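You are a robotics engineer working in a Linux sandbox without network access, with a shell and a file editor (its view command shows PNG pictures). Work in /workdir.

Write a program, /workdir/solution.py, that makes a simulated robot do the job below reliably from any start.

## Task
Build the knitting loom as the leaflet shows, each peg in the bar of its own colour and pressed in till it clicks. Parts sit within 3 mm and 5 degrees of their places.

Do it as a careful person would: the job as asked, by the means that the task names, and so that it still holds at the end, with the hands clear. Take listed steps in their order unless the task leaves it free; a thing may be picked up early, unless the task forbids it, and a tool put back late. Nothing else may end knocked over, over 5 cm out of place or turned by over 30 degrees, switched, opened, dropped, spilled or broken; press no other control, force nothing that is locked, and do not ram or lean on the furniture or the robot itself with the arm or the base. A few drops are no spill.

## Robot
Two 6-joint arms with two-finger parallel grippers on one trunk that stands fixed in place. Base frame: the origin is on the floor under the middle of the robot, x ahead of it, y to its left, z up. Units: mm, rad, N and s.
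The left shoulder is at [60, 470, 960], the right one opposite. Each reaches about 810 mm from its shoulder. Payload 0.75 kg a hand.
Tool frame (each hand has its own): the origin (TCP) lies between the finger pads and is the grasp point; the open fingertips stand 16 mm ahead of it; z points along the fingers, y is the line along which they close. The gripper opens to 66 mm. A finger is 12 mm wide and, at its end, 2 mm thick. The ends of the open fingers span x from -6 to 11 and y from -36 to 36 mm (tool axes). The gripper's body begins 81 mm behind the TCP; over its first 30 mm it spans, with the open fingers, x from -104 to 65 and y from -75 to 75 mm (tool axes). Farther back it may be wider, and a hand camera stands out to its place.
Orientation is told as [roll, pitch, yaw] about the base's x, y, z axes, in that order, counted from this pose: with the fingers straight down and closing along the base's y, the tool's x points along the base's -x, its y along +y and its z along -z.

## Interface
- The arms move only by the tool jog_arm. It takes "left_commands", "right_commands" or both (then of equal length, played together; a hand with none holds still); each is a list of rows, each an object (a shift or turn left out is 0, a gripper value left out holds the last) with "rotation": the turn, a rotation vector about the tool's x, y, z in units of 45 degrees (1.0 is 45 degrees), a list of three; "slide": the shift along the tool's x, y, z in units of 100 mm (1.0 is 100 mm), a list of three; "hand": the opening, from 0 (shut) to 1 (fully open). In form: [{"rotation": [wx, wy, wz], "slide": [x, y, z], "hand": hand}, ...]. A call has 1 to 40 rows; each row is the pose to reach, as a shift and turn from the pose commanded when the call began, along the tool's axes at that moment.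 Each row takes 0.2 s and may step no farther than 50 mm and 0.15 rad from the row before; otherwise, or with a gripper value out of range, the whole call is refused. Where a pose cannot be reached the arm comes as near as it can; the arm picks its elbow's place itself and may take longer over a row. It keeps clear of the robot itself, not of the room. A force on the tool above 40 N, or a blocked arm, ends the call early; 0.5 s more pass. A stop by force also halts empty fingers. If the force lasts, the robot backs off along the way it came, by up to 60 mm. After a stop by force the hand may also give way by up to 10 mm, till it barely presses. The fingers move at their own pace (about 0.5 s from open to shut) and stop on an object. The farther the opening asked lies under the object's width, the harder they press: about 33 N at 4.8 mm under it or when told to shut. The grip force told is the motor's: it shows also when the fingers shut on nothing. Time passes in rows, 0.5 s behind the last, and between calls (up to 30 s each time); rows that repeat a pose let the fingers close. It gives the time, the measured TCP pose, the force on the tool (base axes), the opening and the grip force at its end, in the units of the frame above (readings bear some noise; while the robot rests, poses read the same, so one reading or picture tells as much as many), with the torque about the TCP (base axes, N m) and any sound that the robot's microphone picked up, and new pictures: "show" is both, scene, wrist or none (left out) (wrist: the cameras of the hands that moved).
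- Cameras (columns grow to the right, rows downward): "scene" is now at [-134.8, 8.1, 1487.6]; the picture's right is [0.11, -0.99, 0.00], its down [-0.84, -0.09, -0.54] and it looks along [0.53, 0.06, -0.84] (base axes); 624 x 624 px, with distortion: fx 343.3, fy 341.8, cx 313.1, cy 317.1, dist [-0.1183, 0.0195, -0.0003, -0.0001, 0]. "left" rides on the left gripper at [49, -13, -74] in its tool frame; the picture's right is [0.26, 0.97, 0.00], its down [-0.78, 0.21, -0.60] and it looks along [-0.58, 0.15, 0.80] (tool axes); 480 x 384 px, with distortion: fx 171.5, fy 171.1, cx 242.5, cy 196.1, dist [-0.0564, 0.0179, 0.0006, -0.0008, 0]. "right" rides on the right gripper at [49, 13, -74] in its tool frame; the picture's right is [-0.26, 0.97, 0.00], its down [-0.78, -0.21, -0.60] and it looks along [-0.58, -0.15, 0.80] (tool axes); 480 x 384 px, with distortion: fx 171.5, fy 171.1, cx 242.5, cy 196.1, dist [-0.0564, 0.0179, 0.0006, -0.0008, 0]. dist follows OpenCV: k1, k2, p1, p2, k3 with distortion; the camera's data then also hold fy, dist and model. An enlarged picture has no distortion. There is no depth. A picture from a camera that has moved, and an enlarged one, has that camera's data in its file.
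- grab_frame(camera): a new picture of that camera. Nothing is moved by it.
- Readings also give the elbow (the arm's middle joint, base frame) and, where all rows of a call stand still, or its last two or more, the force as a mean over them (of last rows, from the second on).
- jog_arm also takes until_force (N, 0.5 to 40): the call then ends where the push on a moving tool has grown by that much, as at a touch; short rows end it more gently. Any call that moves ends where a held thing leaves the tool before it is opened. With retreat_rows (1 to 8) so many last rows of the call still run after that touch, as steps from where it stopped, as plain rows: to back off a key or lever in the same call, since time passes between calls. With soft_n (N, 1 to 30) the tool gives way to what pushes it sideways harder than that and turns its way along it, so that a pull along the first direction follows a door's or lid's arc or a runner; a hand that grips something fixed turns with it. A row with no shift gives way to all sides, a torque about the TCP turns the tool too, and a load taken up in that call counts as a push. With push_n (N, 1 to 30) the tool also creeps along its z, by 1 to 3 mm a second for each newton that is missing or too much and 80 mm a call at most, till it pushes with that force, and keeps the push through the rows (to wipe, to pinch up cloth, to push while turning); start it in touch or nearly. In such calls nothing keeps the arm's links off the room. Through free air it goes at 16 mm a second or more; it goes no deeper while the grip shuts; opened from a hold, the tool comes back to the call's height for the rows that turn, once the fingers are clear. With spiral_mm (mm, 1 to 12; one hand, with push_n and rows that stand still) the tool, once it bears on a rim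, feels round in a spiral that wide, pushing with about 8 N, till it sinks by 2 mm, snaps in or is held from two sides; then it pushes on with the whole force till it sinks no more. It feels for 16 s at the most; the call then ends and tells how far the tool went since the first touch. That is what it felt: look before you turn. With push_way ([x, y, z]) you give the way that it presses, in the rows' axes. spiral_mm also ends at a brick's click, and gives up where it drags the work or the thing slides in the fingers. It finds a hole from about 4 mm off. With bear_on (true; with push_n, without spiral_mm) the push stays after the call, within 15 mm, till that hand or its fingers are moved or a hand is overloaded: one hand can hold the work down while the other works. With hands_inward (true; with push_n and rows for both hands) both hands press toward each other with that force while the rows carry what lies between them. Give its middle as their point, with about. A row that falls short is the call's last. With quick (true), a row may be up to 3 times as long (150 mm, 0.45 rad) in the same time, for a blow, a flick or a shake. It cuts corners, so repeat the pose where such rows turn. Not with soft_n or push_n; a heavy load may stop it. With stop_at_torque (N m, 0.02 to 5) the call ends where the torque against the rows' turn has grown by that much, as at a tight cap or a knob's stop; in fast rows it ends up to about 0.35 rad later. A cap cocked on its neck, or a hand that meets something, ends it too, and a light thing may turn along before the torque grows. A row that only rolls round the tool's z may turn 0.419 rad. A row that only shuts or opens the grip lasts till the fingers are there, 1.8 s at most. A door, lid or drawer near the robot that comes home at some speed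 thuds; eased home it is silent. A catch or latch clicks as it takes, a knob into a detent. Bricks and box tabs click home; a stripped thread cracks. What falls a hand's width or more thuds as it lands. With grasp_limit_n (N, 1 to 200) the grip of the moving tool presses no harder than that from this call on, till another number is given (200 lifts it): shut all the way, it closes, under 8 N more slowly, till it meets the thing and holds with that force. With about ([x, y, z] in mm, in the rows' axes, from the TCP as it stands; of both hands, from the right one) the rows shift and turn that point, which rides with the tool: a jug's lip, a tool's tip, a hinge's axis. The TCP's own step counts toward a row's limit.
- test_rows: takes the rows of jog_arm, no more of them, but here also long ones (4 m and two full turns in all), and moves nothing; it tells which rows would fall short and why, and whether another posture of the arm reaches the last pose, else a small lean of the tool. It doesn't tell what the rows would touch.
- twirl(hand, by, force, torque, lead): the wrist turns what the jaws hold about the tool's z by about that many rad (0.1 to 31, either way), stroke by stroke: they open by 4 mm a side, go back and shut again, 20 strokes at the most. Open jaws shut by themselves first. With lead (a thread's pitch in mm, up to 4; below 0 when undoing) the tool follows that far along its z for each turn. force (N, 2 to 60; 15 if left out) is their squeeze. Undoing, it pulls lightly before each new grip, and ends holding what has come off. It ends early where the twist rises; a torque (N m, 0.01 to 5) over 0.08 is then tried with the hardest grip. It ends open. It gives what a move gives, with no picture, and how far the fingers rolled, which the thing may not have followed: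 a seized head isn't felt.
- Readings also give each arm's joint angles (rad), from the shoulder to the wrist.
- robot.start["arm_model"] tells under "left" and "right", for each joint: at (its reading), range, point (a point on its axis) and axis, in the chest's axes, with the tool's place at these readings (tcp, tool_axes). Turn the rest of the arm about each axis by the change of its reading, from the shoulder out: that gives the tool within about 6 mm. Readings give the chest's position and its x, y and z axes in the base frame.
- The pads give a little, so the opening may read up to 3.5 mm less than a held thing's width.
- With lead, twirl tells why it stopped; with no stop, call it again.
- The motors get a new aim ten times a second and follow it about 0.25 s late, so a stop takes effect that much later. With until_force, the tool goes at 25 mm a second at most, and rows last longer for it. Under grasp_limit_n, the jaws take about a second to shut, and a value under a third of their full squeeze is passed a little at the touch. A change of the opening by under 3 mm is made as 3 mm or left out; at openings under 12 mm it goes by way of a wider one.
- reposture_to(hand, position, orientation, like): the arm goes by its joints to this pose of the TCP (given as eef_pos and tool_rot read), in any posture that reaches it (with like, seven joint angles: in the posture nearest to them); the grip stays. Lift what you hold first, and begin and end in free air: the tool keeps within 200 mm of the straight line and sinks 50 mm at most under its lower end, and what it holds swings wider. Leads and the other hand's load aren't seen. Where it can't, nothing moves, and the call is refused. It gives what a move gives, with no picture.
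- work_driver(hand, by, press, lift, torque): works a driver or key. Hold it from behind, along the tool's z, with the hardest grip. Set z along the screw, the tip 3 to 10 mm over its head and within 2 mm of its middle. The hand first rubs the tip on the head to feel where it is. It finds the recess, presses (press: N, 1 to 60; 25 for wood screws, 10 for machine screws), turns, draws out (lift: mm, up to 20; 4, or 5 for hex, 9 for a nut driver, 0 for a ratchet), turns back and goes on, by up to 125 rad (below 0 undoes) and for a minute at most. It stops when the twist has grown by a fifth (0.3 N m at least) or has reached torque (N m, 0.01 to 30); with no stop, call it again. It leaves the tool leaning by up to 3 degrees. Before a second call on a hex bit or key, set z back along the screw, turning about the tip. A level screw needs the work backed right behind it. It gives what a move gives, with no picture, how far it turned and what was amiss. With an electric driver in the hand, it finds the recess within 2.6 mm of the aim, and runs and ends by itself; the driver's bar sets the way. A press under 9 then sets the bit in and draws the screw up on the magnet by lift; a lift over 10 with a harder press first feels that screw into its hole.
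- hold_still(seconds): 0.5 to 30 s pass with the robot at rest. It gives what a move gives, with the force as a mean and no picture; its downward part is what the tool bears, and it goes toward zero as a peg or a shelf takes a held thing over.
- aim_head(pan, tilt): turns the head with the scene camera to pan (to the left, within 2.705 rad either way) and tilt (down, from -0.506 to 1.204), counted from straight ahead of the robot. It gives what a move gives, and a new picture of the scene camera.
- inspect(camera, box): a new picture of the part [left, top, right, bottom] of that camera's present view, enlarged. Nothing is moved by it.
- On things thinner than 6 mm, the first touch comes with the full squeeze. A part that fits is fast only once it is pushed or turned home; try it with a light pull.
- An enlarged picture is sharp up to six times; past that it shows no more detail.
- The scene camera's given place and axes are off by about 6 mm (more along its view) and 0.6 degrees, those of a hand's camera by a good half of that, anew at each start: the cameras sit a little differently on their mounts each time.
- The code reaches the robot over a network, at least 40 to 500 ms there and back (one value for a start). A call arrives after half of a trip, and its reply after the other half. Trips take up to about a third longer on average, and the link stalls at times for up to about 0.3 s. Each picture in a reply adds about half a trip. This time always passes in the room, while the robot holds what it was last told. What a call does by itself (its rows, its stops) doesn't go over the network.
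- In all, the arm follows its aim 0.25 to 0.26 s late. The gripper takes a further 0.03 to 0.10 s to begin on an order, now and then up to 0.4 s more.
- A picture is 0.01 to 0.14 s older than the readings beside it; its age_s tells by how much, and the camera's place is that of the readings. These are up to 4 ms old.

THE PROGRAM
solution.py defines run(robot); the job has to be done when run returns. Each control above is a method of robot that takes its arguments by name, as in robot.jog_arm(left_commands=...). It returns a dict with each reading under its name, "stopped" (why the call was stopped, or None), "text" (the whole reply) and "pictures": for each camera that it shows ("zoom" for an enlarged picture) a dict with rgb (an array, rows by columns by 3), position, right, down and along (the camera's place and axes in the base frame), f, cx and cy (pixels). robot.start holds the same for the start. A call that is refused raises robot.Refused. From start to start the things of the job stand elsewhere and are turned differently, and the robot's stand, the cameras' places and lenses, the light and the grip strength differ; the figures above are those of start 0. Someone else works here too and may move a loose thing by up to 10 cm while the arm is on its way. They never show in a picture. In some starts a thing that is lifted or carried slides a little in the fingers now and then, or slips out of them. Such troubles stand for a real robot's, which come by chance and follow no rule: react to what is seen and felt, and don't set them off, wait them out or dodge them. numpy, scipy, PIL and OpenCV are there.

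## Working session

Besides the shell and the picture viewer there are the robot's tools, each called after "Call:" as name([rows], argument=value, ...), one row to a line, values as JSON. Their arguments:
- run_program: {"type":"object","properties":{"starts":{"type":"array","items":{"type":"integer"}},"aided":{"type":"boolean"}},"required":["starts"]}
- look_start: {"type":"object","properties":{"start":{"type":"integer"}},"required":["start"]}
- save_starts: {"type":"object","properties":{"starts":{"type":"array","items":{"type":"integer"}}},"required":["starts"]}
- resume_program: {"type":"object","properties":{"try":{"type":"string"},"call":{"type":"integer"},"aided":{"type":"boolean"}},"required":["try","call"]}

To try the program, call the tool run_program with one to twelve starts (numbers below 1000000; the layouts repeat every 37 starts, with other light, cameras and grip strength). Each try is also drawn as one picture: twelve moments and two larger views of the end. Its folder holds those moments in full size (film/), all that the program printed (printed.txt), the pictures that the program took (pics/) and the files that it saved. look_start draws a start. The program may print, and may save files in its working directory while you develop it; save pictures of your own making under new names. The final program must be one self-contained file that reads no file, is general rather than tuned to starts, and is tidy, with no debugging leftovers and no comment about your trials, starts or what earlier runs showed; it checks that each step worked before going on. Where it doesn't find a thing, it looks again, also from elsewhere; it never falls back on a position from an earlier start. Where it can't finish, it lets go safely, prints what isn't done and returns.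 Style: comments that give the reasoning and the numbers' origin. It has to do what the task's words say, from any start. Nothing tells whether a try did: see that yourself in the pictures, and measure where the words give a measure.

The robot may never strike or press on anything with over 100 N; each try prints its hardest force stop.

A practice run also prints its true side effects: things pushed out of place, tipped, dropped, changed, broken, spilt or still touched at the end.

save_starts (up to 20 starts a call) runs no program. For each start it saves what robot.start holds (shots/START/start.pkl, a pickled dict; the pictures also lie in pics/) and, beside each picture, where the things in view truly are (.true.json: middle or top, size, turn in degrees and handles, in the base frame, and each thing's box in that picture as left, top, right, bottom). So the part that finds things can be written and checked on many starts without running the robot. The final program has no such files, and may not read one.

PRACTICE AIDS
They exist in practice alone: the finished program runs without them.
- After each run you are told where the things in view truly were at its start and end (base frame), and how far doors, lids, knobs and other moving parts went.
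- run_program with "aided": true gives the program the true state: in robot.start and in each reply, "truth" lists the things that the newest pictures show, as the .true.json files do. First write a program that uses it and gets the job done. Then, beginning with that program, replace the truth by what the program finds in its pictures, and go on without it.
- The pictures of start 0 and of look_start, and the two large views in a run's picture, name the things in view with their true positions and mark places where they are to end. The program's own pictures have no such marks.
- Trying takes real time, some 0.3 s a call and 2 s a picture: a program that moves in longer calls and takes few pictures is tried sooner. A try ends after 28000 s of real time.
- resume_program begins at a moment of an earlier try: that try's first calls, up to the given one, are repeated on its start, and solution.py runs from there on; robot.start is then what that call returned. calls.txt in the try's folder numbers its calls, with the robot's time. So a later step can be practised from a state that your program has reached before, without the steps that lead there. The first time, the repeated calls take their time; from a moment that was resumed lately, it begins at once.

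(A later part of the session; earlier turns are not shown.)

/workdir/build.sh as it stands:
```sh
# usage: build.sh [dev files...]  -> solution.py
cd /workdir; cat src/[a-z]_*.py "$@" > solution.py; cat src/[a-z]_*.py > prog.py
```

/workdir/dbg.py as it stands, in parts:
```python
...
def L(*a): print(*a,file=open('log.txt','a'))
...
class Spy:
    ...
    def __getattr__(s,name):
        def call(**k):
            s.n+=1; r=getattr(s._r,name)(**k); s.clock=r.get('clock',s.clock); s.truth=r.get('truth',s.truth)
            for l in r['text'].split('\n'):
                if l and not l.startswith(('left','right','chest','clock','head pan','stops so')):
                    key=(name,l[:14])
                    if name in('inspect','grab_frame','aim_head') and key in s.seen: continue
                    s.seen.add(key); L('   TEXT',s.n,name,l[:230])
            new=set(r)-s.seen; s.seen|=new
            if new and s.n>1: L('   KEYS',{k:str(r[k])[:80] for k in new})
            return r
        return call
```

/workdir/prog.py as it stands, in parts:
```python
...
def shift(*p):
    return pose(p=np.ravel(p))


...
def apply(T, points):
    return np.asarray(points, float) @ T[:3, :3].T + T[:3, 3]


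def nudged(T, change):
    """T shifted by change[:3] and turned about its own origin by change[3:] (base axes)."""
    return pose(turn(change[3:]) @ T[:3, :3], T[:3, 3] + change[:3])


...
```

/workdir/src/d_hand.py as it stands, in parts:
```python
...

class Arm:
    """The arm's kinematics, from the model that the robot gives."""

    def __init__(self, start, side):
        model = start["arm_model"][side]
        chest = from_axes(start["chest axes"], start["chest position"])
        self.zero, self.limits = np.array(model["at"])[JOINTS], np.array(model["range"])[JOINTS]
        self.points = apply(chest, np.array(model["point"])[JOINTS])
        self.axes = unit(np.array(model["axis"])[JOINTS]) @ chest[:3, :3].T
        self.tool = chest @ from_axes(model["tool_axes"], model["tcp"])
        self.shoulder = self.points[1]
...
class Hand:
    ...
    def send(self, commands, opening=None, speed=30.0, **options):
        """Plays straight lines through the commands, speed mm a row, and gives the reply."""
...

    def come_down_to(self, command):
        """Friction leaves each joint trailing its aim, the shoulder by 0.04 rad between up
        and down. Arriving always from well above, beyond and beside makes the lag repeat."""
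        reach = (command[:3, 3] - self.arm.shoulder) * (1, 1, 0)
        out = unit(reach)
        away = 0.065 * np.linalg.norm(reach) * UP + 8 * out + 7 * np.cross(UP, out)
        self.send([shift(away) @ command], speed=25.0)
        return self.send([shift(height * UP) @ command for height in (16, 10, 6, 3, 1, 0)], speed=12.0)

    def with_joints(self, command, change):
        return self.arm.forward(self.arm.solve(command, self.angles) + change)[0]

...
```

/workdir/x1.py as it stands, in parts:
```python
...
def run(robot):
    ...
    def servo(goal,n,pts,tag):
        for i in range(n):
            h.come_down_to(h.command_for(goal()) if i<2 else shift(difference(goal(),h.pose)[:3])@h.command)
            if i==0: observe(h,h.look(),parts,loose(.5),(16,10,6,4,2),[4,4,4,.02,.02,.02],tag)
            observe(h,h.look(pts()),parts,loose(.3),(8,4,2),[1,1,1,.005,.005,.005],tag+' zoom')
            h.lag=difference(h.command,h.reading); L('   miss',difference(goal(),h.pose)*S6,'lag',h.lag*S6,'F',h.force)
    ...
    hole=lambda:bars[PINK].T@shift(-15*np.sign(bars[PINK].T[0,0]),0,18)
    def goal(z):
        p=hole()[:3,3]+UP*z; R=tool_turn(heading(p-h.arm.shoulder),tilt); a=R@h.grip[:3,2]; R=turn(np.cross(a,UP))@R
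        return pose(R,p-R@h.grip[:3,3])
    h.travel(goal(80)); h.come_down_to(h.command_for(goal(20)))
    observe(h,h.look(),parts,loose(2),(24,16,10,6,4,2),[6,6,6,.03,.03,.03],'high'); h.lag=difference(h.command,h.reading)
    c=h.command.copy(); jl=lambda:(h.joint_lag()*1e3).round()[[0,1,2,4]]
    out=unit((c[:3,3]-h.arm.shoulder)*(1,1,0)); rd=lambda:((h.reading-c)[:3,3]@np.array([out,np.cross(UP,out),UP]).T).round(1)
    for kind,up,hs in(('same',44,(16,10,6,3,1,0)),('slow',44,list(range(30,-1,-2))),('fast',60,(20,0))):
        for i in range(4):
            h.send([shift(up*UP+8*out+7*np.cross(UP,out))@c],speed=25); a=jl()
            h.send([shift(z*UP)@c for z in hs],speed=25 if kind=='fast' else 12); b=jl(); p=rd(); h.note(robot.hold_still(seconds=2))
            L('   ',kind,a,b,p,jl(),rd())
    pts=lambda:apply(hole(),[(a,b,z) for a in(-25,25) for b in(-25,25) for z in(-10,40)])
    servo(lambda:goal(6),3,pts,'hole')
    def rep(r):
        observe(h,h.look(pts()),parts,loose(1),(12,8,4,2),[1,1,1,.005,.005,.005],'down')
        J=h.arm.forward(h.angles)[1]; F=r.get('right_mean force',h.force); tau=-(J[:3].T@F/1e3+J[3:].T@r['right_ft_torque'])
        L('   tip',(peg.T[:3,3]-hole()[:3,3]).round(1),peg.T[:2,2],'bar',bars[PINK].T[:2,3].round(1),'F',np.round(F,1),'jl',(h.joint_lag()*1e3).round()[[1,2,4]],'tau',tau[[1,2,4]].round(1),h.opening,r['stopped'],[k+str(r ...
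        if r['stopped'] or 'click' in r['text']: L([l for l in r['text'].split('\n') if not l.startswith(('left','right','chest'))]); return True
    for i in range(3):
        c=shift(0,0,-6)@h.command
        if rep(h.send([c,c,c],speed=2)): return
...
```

Call:
run_program(starts=[0], aided=true)

```text
start 0: the program ran to its end; ended at 176 s after 104 calls; force stops 0; side effects: none; picture: runs/016_start0/film.png
truly, at the start (base frame, mm): loom bar middle [474.0, 150.0, 749.0], turned -15.0 degrees; loom bar middle [476.0, 72.0, 749.0], turned -2.0 degrees; loom bar middle [304.0, 123.0, 749.0], turned 87.0 degrees; loom bar middle [624.0, 114.0, 749.0], turned 85.0 degrees; loom peg middle [442.0, -87.0, 770.0], turned 92.0 degrees; loom peg middle [550.0, -83.0, 770.0], turned 92.0 degrees; loom peg middle [405.0, -50.0, 770.0], turned 92.0 degrees; loom peg middle [513.0, -47.0, 770.0], turned 92.0 degrees; loom peg middle [477.0, -48.0, 770.0], turned 92.0 degrees; loom peg middle [585.0, -44.0, 770.0], turned 92.0 degrees; loom peg middle [514.0, -85.0, 770.0], turned 92.0 degrees; loom peg middle [586.0, -82.0, 770.0], turned 92.0 degrees; loom peg middle [441.0, -49.0, 770.0], turned 92.0 degrees; loom peg middle [478.0, -86.0, 770.0], turned 92.0 degrees; loom peg middle [549.0, -46.0, 770.0], turned 92.0 degrees; loom peg middle [406.0, -88.0, 770.0], turned 92.0 degrees
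truly, at the end (base frame, mm): loom bar middle [474.0, 150.0, 749.0], turned -15.0 degrees; loom bar middle [477.0, 74.0, 749.0], turned -1.0 degrees; loom bar middle [304.0, 123.0, 749.0], turned 87.0 degrees; loom bar middle [624.0, 114.0, 749.0], turned 85.0 degrees; loom peg middle [441.0, -89.0, 770.0], turned 93.0 degrees; loom peg middle [460.0, 30.0, 746.0], turned 99.0 degrees; loom peg middle [475.0, -50.0, 770.0], turned 93.0 degrees; loom peg middle [439.0, -51.0, 770.0], turned 92.0 degrees; loom peg middle [477.0, -88.0, 770.0], turned 93.0 degrees; loom peg middle [405.0, -91.0, 770.0], turned 93.0 degrees; peg holder middle [494.0, -68.0, 750.0], turned 3.0 degrees; loom leaflet middle [510.0, 342.0, 873.0], turned 6.0 degrees; large cotton reel middle [797.0, 150.0, 757.0], turned 90.0 degrees; large cotton reel middle [797.0, 210.0, 757.0], turned 90.0 degrees; small cotton reel middle [797.0, 270.0, 752.0], turned 90.0 degrees; large cotton reel middle [855.0, 150.0, 757.0], turned 90.0 degrees
```

```bash
cd /workdir && grep '^   \|^\[\|^jlag' runs/016_start0/log.txt | grep -v '  peg' | tr -s ' ' | cut -c1-260
```

```text
 TEXT 2 grab_frame taken
 KEYS {'taken': ''}
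 KEYS {"right joints allow a turn about the tool's z of": '[2.269, -3.665]'}
 TEXT 6 inspect 2.74 times; it has an f, cx and cy of its own
 KEYS {'2.74 times; it has an f, cx and cy of its own': ''}
 TEXT 12 inspect 1.72 times; it has an f, cx and cy of its own
 KEYS {'1.72 times; it has an f, cx and cy of its own': ''}
 miss [-1.25 -2.88 -7.2 -0.63 0.08 -0.26] lag [-1.05 -2.61 -7.59 -0.69 0.25 -0.23] F [1.2 1.5 2.4]
 TEXT 15 inspect 1.66 times; it has an f, cx and cy of its own
 KEYS {'1.66 times; it has an f, cx and cy of its own': ''}
 miss [ 0.13 -0. -0.08 0.22 -0.06 0.2 ] lag [-0.83 -2.58 -7.5 -0.52 0.21 -0.04] F [-0.2 1. 2.9]
 miss [-0.17 -0.08 -0.51 0.21 -0. 0.12] lag [-0.98 -2.63 -8.01 -0.51 0.25 -0.09] F [0.2 1.3 3.8]
 TEXT 20 inspect 2.08 times; it has an f, cx and cy of its own
 KEYS {'2.08 times; it has an f, cx and cy of its own': ''}
 miss [-0.54 -0.26 -0.59 0.22 0.11 0.11]
 KEYS {'left_mean force': '[1.56, -1.4, 1.0]', 'right_mean force': '[0.76, 1.88, 4.54]'}
 TEXT 22 inspect 2.06 times; it has an f, cx and cy of its own
 KEYS {'2.06 times; it has an f, cx and cy of its own': ''}
 miss [-0.44 0.06 -0.32 0.01 0.28 0.08]
jlag [ 0.39 13.57 2.29 -14.17 -0.02 15.9 ]
 TEXT 24 inspect 2.13 times; it has an f, cx and cy of its own
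 KEYS {'2.13 times; it has an f, cx and cy of its own': ''}
 TEXT 26 inspect 2.15 times; it has an f, cx and cy of its own
 KEYS {'2.15 times; it has an f, cx and cy of its own': ''}
 TEXT 28 inspect 2.10 times; it has an f, cx and cy of its own
 KEYS {'2.10 times; it has an f, cx and cy of its own': ''}
 TEXT 30 inspect 2.12 times; it has an f, cx and cy of its own
 KEYS {'2.12 times; it has an f, cx and cy of its own': ''}
 same [ 3. -6. -13. 6.] [-1. 3. 9. -9.] [1.3 0.5 4.8] [-1. 1. 10. -8.] [1.4 0.5 3.9]
 same [ 2. -8. -10. 5.] [-3. 1. 8. -6.] [1.2 1.4 3.4] [-2. 1. 6. -5.] [0.7 1.3 2.4]
 same [ 1. -9. -19. 8.] [-2. 1. 7. -5.] [1.2 1.1 3. ] [-2. 0. 6. -4.] [0.7 0.9 1.9]
 same [ 2. -10. -11. 4.] [-2. -0. 11. -7.] [1.5 0.9 3.4] [-2. -1. 9. -6.] [1. 0.9 2.2]
 slow [ 2. -14. -10. 2.] [-1. 0. 5. -4.] [0.7 0.6 1.8] [-2. 0. 3. -3.] [0.4 0.8 1.2]
 slow [ 2. -10. -24. 12.] [-1. 0. 5. -3.] [0.6 0.7 1.5] [-1. -0. 3. -4.] [0.2 0.6 0.8]
 slow [ 1. -11. -19. 7.] [-2. -0. 8. -6.] [0.9 0.8 2.4] [-1. 0. 5. -3.] [0.6 0.7 1.6]
 slow [ 3. -9. -14. 6.] [-2. 1. 3. -5.] [-0.1 0.8 1.2] [-1. 1. 1. -3.] [-0.2 0.6 0.5]
 fast [ 2. -22. -18. 8.] [-4. -1. 9. -7.] [1. 1.7 2.2] [-3. 1. 2. -1.] [0.4 1.5 1.2]
 fast [ 1. -25. -11. 3.] [ -3. -0. 11. -10.] [1.2 1.3 3.2] [-2. -1. 9. -7.] [1. 1. 2.2]
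 fast [ 2. -25. -6. -0.] [-4. 1. 5. -6.] [0.3 2. 1.8] [-3. -0. 3. -5.] [0.1 1.5 0.6]
 fast [ 1. -25. -5. 1.] [ -3. -0. 18. -11.] [2.6 1.4 5.7] [ -2. -1. 16. -10.] [2.3 1.1 4.6]
 TEXT 76 inspect 2.07 times; it has an f, cx and cy of its own
 KEYS {'2.07 times; it has an f, cx and cy of its own': ''}
 miss [-0.71 0.29 0.41 0. -0.62 -0.09] lag [-0.3 -1.76 -6.46 -0.12 0.22 -0.19] F [-0.7 0.1 3.4]
 miss [ 1.35 0.9 6.17 0.28 -0.12 -0.02] lag [ 0.98 -0.82 -0.04 0.17 -0.03 -0.22] F [3.5 6.2 1.5]
 miss [-0.19 0.2 1.39 0.87 -0.5 0.08] lag [ 1.02 -0. 1.65 0.35 -0.16 -0.23] F [2. 2.7 0.4]
 TEXT 84 inspect 2.02 times; it has an f, cx and cy of its own
 KEYS {'2.02 times; it has an f, cx and cy of its own': ''}
 tip [1.5 0.8 4.7] [-0. 0.] bar [480.1 82.1] F [0.8 1.1 2.3] jl [ 4. 8. -9.] tau [1.5 1. 0.2] 8.9 None []
 TEXT 86 inspect 2.01 times; it has an f, cx and cy of its own
 KEYS {'2.01 times; it has an f, cx and cy of its own': ''}
 tip [1.8 1.2 0.5] [-0. -0.] bar [480.2 82. ] F [-2.9 -3.1 4.5] jl [ 7. 6. -6.] tau [ 2.2 0.5 -0.5] 8.9 None []
 TEXT 88 inspect 1.96 times; it has an f, cx and cy of its own
 KEYS {'1.96 times; it has an f, cx and cy of its own': ''}
 tip [2. 1.3 0.4] [-0.01 -0.01] bar [480.8 83.1] F [-2.1 -2.8 7.4] jl [16. 6. -7.] tau [ 4.3 1.8 -0.1] 8.9 None []
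 TEXT 90 inspect 1.97 times; it has an f, cx and cy of its own
 KEYS {'1.97 times; it has an f, cx and cy of its own': ''}
 tip [2.1 1.4 0.4] [-0.01 -0.01] bar [481.1 83.7] F [ 4.8 6.5 12.9] jl [26. 8. 4.] tau [9.7 6.8 2.4] 8.9 None []
 TEXT 92 inspect 2.00 times; it has an f, cx and cy of its own
 KEYS {'2.00 times; it has an f, cx and cy of its own': ''}
 tip [1.9 1.3 0.5] [-0.01 -0.01] bar [481.2 83.7] F [-6.1 -7.7 12.8] jl [35. 16. 3.] tau [ 7.4 2.7 -0. ] 8.9 None []
 TEXT 94 inspect 1.99 times; it has an f, cx and cy of its own
 KEYS {'1.99 times; it has an f, cx and cy of its own': ''}
 tip [2.2 1.5 0.2] [-0.01 -0.02] bar [481.1 83.7] F [ 3.1 4.4 19.3] jl [46. 18. 9.] tau [13.7 8.7 2.7] 8.9 None []
 tip [2.1 1.4 0.4] [-0.01 -0.01] bar [481.1 83.7] F [-2.2 -2.6 21. ] jl [56. 24. 8.] tau [14.2 7.8 2.1] 8.9 None []
 tip [2. 1.3 0.4] [-0.01 -0.01] bar [481.1 83.7] F [-5.4 -8. 23. ] jl [65. 30. 9.] tau [14.4 6.8 1.1] 8.9 None []
 tip [2. 1.4 0.4] [-0.01 -0.01] bar [481.2 83.7] F [ 0.5 1.3 28.7] jl [76. 33. 14.] tau [20. 11.9 3.5] 8.9 None []
 tip [2. 1.4 0.4] [-0.01 -0.01] bar [481.1 83.6] F [2.9 4.5 8.4] jl [15. 5. 1.] tau [6.3 4.4 1.5] 8.9 None []
 tip [ 2.3 1.4 -0.6] [-0.01 -0.02] bar [481.2 83.7] F [4.5 6.3 0.2] jl [16. -1. 9.] tau [1.2 1.9 1.2] 23.8 None []
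```

```bash
cd /workdir && python - <<'E'
s=open('src/d_hand.py').read()
i=s.index("    def come_down_to"); j=s.index("    def with_joints")
s=s[:i]+'''    def come_down_to(self, command):
        """Friction leaves each joint trailing its aim, the shoulder by 0.04 rad between up
        and down. Backing every joint off by more than that first makes the lag repeat."""
        wrist = (0, 0, -WRIST)
        away = apply(self.with_joints(command, BACK_OFF), wrist) - apply(command, wrist)
        return self.send([shift(share * away) @ command
                          for share in (1, 1, 1, 0.7, 0.45, 0.25, 0.12, 0.04, 0)], speed=25.0)

'''+s[j:]
s=s.replace("""

class Arm:""","""BACK_OFF = np.array([0.014, -0.06, -0.035, 0, 0, 0])    # about 45 mm up and 8 mm aside
WRIST = 200.0                       # from the wrist's middle to the TCP


class Arm:""",1)
open('src/d_hand.py','w').write(s)
s=open('dbg.py').read()
s=s.replace("'stops so')):","'stops so','taken')) and 'it has an f' not in l:").replace("            if new and s.n>1: L('   KEYS',{k:str(r[k])[:80] for k in new})\n","            new=[k for k in new if not k.startswith(('left','right','taken')) and 'it has an f' not in k]\n            if new and s.n>1: L('   KEYS',{k:str(r[k])[:80] for k in new})\n")
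open('dbg.py','w').write(s)
s=open('x1.py').read()
i=s.index("    for kind,up,hs in"); j=s.index("    pts=lambda:apply(hole(),")
s=s[:i]+'''    rng=np.random.default_rng(1); c0=c
    for i in range(10):
        c=nudged(c0,np.r_[rng.normal(size=3)*1.5,rng.normal(size=3)*(.01 if i>5 else 0)]); h.come_down_to(c); b=jl(); p=rd()
        c=shift(0,0,-6)@c; h.send([c],speed=2.1); L('   ',b,p,jl(),rd())
'''+s[j:]
s=s.replace("L([l for l in r['text'].split('\\n') if not l.startswith(('left','right','chest'))]); ","")
s=s.replace("servo(lambda:goal(6),3,pts,'hole')","servo(lambda:goal(4),3,pts,'hole')")
open('x1.py','w').write(s)
E
sed -n '/^FULL_OPENING/,+7p' src/d_hand.py; sh build.sh dbg.py x1.py
```

```text
FULL_OPENING = 66.0
JOINTS = [0, 1, 3, 4, 5, 6]         # the arm is told as seven joints; the third is fixed
STIFFNESS = np.array([60.0, 260.0, 380.0, 11.0, 180.0, 10.0])    # N m / rad, from pressing
BACK_OFF = np.array([0.014, -0.06, -0.035, 0, 0, 0])    # about 45 mm up and 8 mm aside
WRIST = 200.0                       # from the wrist's middle to the TCP


class Arm:
```

Call:
run_program(starts=[0], aided=true)

```text
start 0: the program ran to its end; ended at 132 s after 81 calls; force stops 0; side effects: none; picture: runs/017_start0/film.png
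truly, at the start (base frame, mm): loom bar middle [474.0, 150.0, 749.0], turned -15.0 degrees; loom bar middle [476.0, 72.0, 749.0], turned -2.0 degrees; loom bar middle [304.0, 123.0, 749.0], turned 87.0 degrees; loom bar middle [624.0, 114.0, 749.0], turned 85.0 degrees; loom peg middle [442.0, -87.0, 770.0], turned 92.0 degrees; loom peg middle [550.0, -83.0, 770.0], turned 92.0 degrees; loom peg middle [405.0, -50.0, 770.0], turned 92.0 degrees; loom peg middle [513.0, -47.0, 770.0], turned 92.0 degrees; loom peg middle [477.0, -48.0, 770.0], turned 92.0 degrees; loom peg middle [585.0, -44.0, 770.0], turned 92.0 degrees; loom peg middle [514.0, -85.0, 770.0], turned 92.0 degrees; loom peg middle [586.0, -82.0, 770.0], turned 92.0 degrees; loom peg middle [441.0, -49.0, 770.0], turned 92.0 degrees; loom peg middle [478.0, -86.0, 770.0], turned 92.0 degrees; loom peg middle [549.0, -46.0, 770.0], turned 92.0 degrees; loom peg middle [406.0, -88.0, 770.0], turned 92.0 degrees
truly, at the end (base frame, mm): loom bar middle [474.0, 150.0, 749.0], turned -15.0 degrees; loom bar middle [477.0, 73.0, 749.0], turned -2.0 degrees; loom bar middle [304.0, 123.0, 749.0], turned 87.0 degrees; loom bar middle [624.0, 114.0, 749.0], turned 85.0 degrees; loom peg middle [441.0, -89.0, 770.0], turned 93.0 degrees; loom peg middle [462.0, 74.0, 768.0], turned 96.0 degrees; loom peg middle [475.0, -50.0, 770.0], turned 93.0 degrees; loom peg middle [439.0, -52.0, 770.0], turned 93.0 degrees; loom peg middle [477.0, -88.0, 770.0], turned 93.0 degrees; loom peg middle [405.0, -91.0, 770.0], turned 93.0 degrees; peg holder middle [494.0, -68.0, 750.0], turned 3.0 degrees; loom leaflet middle [510.0, 342.0, 873.0], turned 6.0 degrees; large cotton reel middle [797.0, 150.0, 757.0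], turned 90.0 degrees; large cotton reel middle [797.0, 210.0, 757.0], turned 90.0 degrees; small cotton reel middle [797.0, 270.0, 752.0], turned 90.0 degrees; large cotton reel middle [855.0, 150.0, 757.0], turned 90.0 degrees
```

```bash
cd /workdir && grep '^   \|^\[\|^jlag' runs/017_start0/log.txt | tr -s ' ' | cut -c1-200
```

```text
 miss [-1.17 -3.28 -8.46 -0.3 0.19 -0.21] lag [-0.91 -2.97 -8.76 -0.4 0.32 -0.22] F [-0.2 1.7 3.7]
 miss [-0.61 -0.32 0.32 -0.3 0.19 0.21] lag [-1.72 -3.27 -8.45 -0.71 0.54 0.04] F [1.2 2.4 3.1]
 miss [ 0.63 0.1 -0.12 -0.21 0.12 0.16] lag [-1.03 -3.1 -8.56 -0.62 0.46 -0.02] F [0.9 2. 2.4]
 miss [ 0.54 -0.02 1.17 -0.09 0.07 0.06]
 miss [ 0.26 1.14 1.81 -0.29 0.15 0.08]
jlag [-1.12 11.48 1.8 -6.07 1.97 7.58]
 peg [ 0.01 0.03 1. 408.76 -43.18 746.36] jlag [ 0.81 -21.55 1.32 -15.87 -0.99 21.02] [ 2.8 3.8 -3.5] [500.6 -57.07]
 peg [ 0.02 0.03 1. 407.77 -44.88 748.71] jlag [ 0.9 -29.08 0.76 -11.42 -4.27 16.2 ] [ 3.5 4.2 -6.1] [500.08 -57.82]
 peg [ 0.02 0.03 1. 407.56 -45.46 755.35] jlag [ 1.13 -28.76 -0.09 -9.9 -6.25 14.13] [ 2.1 2.4 -6.2] [500. -58.11]
 peg [ 0.02 0.02 1. 407.61 -45.55 761.56] jlag [ 1.27 -29.8 -0.7 -9.27 -4.84 13.72] [ 1.9 2. -5.1] [499.98 -58.23]
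 [-3. 10. 3. -5.] [1.5 1.2 7.3] [-3. 9. 3. -6.] [1.2 1. 6.7]
 [-3. 9. 6. -4.] [2.1 1. 7.7] [-3. 9. 7. -6.] [2.2 1.1 8.2]
 [-4. 7. 11. -8.] [2.5 1.7 8.1] [-2. 7. 10. -9.] [2.2 0.6 7.9]
 [-2. 9. 7. -8.] [1.8 0.8 8. ] [-2. 8. 9. -9.] [2.1 0.5 8.2]
 [-3. 9. 5. -6.] [1.7 1.2 7.4] [-2. 8. 8. -8.] [2.1 1. 7.6]
 [-3. 8. 10. -8.] [2.5 1.2 8.6] [-2. 6. 7. -9.] [1.5 0.7 6.3]
 [ -1. 4. 15. -13.] [2.5 0.9 7.6] [-1. 6. 10. -9.] [2.1 0.6 7.2]
 [-2. 8. 9. -6.] [2.3 1. 7.8] [ -1. 6. 11. -11.] [1.9 0.7 7.2]
 [-3. 8. 6. -2.] [2.4 1.3 7.7] [-2. 8. 5. -5.] [1.7 0.6 7. ]
 [ -3. 4. 17. -16.] [2.4 1.2 7.9] [ -2. 6. 14. -16.] [1.8 0.6 7.8]
 miss [-0.83 -0.53 0.04 -0.08 -0.75 0.08] lag [-0.9 -2.4 -7.54 -0.39 0.17 0.07] F [2.9 3.1 3.2]
 miss [ 0.35 0.15 0.2 0.28 0.09 -0.33] lag [-0.5 -2.12 -7.41 -0.26 0.33 -0.27] F [1.7 5.1 2.3]
 miss [ 0.3 -0.12 -0.82 0.09 0.25 -0.33] lag [ 0.05 -1.79 -8.25 -0.29 0.34 -0.28] F [1.2 3.8 3.3]
 tip [-0.4 -0.4 -2.5] [-0. 0.] bar [480.4 82. ] F [-3. -2.9 3.2] jl [ 9. 4. -9.] tau [ 1.3 -0. -0.5] 8.6 None []
 tip [-0.3 -0.3 -4.3] [-0.01 -0. ] bar [480.9 83. ] F [-5.1 -5.8 6.6] jl [15. 6. -8.] tau [ 3. 0.3 -0.8] 8.6 None []
 tip [-0.3 -0.1 -8. ] [-0.01 -0.01] bar [481.4 83.5] F [-4. -5.2 7.3] jl [19. 3. -5.] tau [ 3.6 0.9 -0.5] 8.6 None []
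 tip [-0.5 -0.3 -8.7] [-0.01 -0.01] bar [481.9 84.2] F [0.8 1.4 9. ] jl [27. 8. 4.] tau [6.2 3.7 1. ] 8.6 None []
 tip [-0.6 -0.2 -9.8] [-0.01 -0.01] bar [481.9 84.1] F [-3.9 -4.8 12.4] jl [35. 14. 6.] tau [7.5 3.3 0.4] 8.6 None []
 TEXT 70 jog_arm heard: snap
 KEYS {'heard': 'snap'}
 tip [ -0.4 -0.3 -14.1] [-0. -0.01] bar [481.5 83.5] F [ 6.5 9.2 15.4] jl [40. 17. 12.] tau [12.2 8.8 3.3] 8.6 None []
 tip [ -0.5 -0.3 -14.1] [-0. -0.01] bar [481.4 83.4] F [ 6.7 9.1 18.3] jl [50. 20. 15.] tau [14.2 10. 3.7] 8.6 None []
 tip [ -0.5 -0.3 -14.1] [-0. -0.01] bar [481.4 83.4] F [ 5.5 7.6 21. ] jl [61. 23. 18.] tau [15.7 10.5 3.6] 8.6 None []
 tip [ -0.6 -0.4 -14.1] [-0. -0.01] bar [481.4 83.4] F [ 4.2 6. 24.4] jl [71. 27. 21.] tau [17.6 11.3 3.6] 8.6 None []
 tip [ -0.4 -0.3 -14. ] [-0. -0.] bar [481. 82.8] F [-3.2 -4. 4.8] jl [ 7. 9. -7.] tau [ 2.1 0.2 -0.6] 8.6 None []
 tip [ -0.1 -0.2 -13.8] [-0. -0.01] bar [481.1 83.1] F [-1. -1.5 0. ] jl [ 8. 8. -9.] tau [-0.1 -0.3 -0.1] 23.5 None []
```

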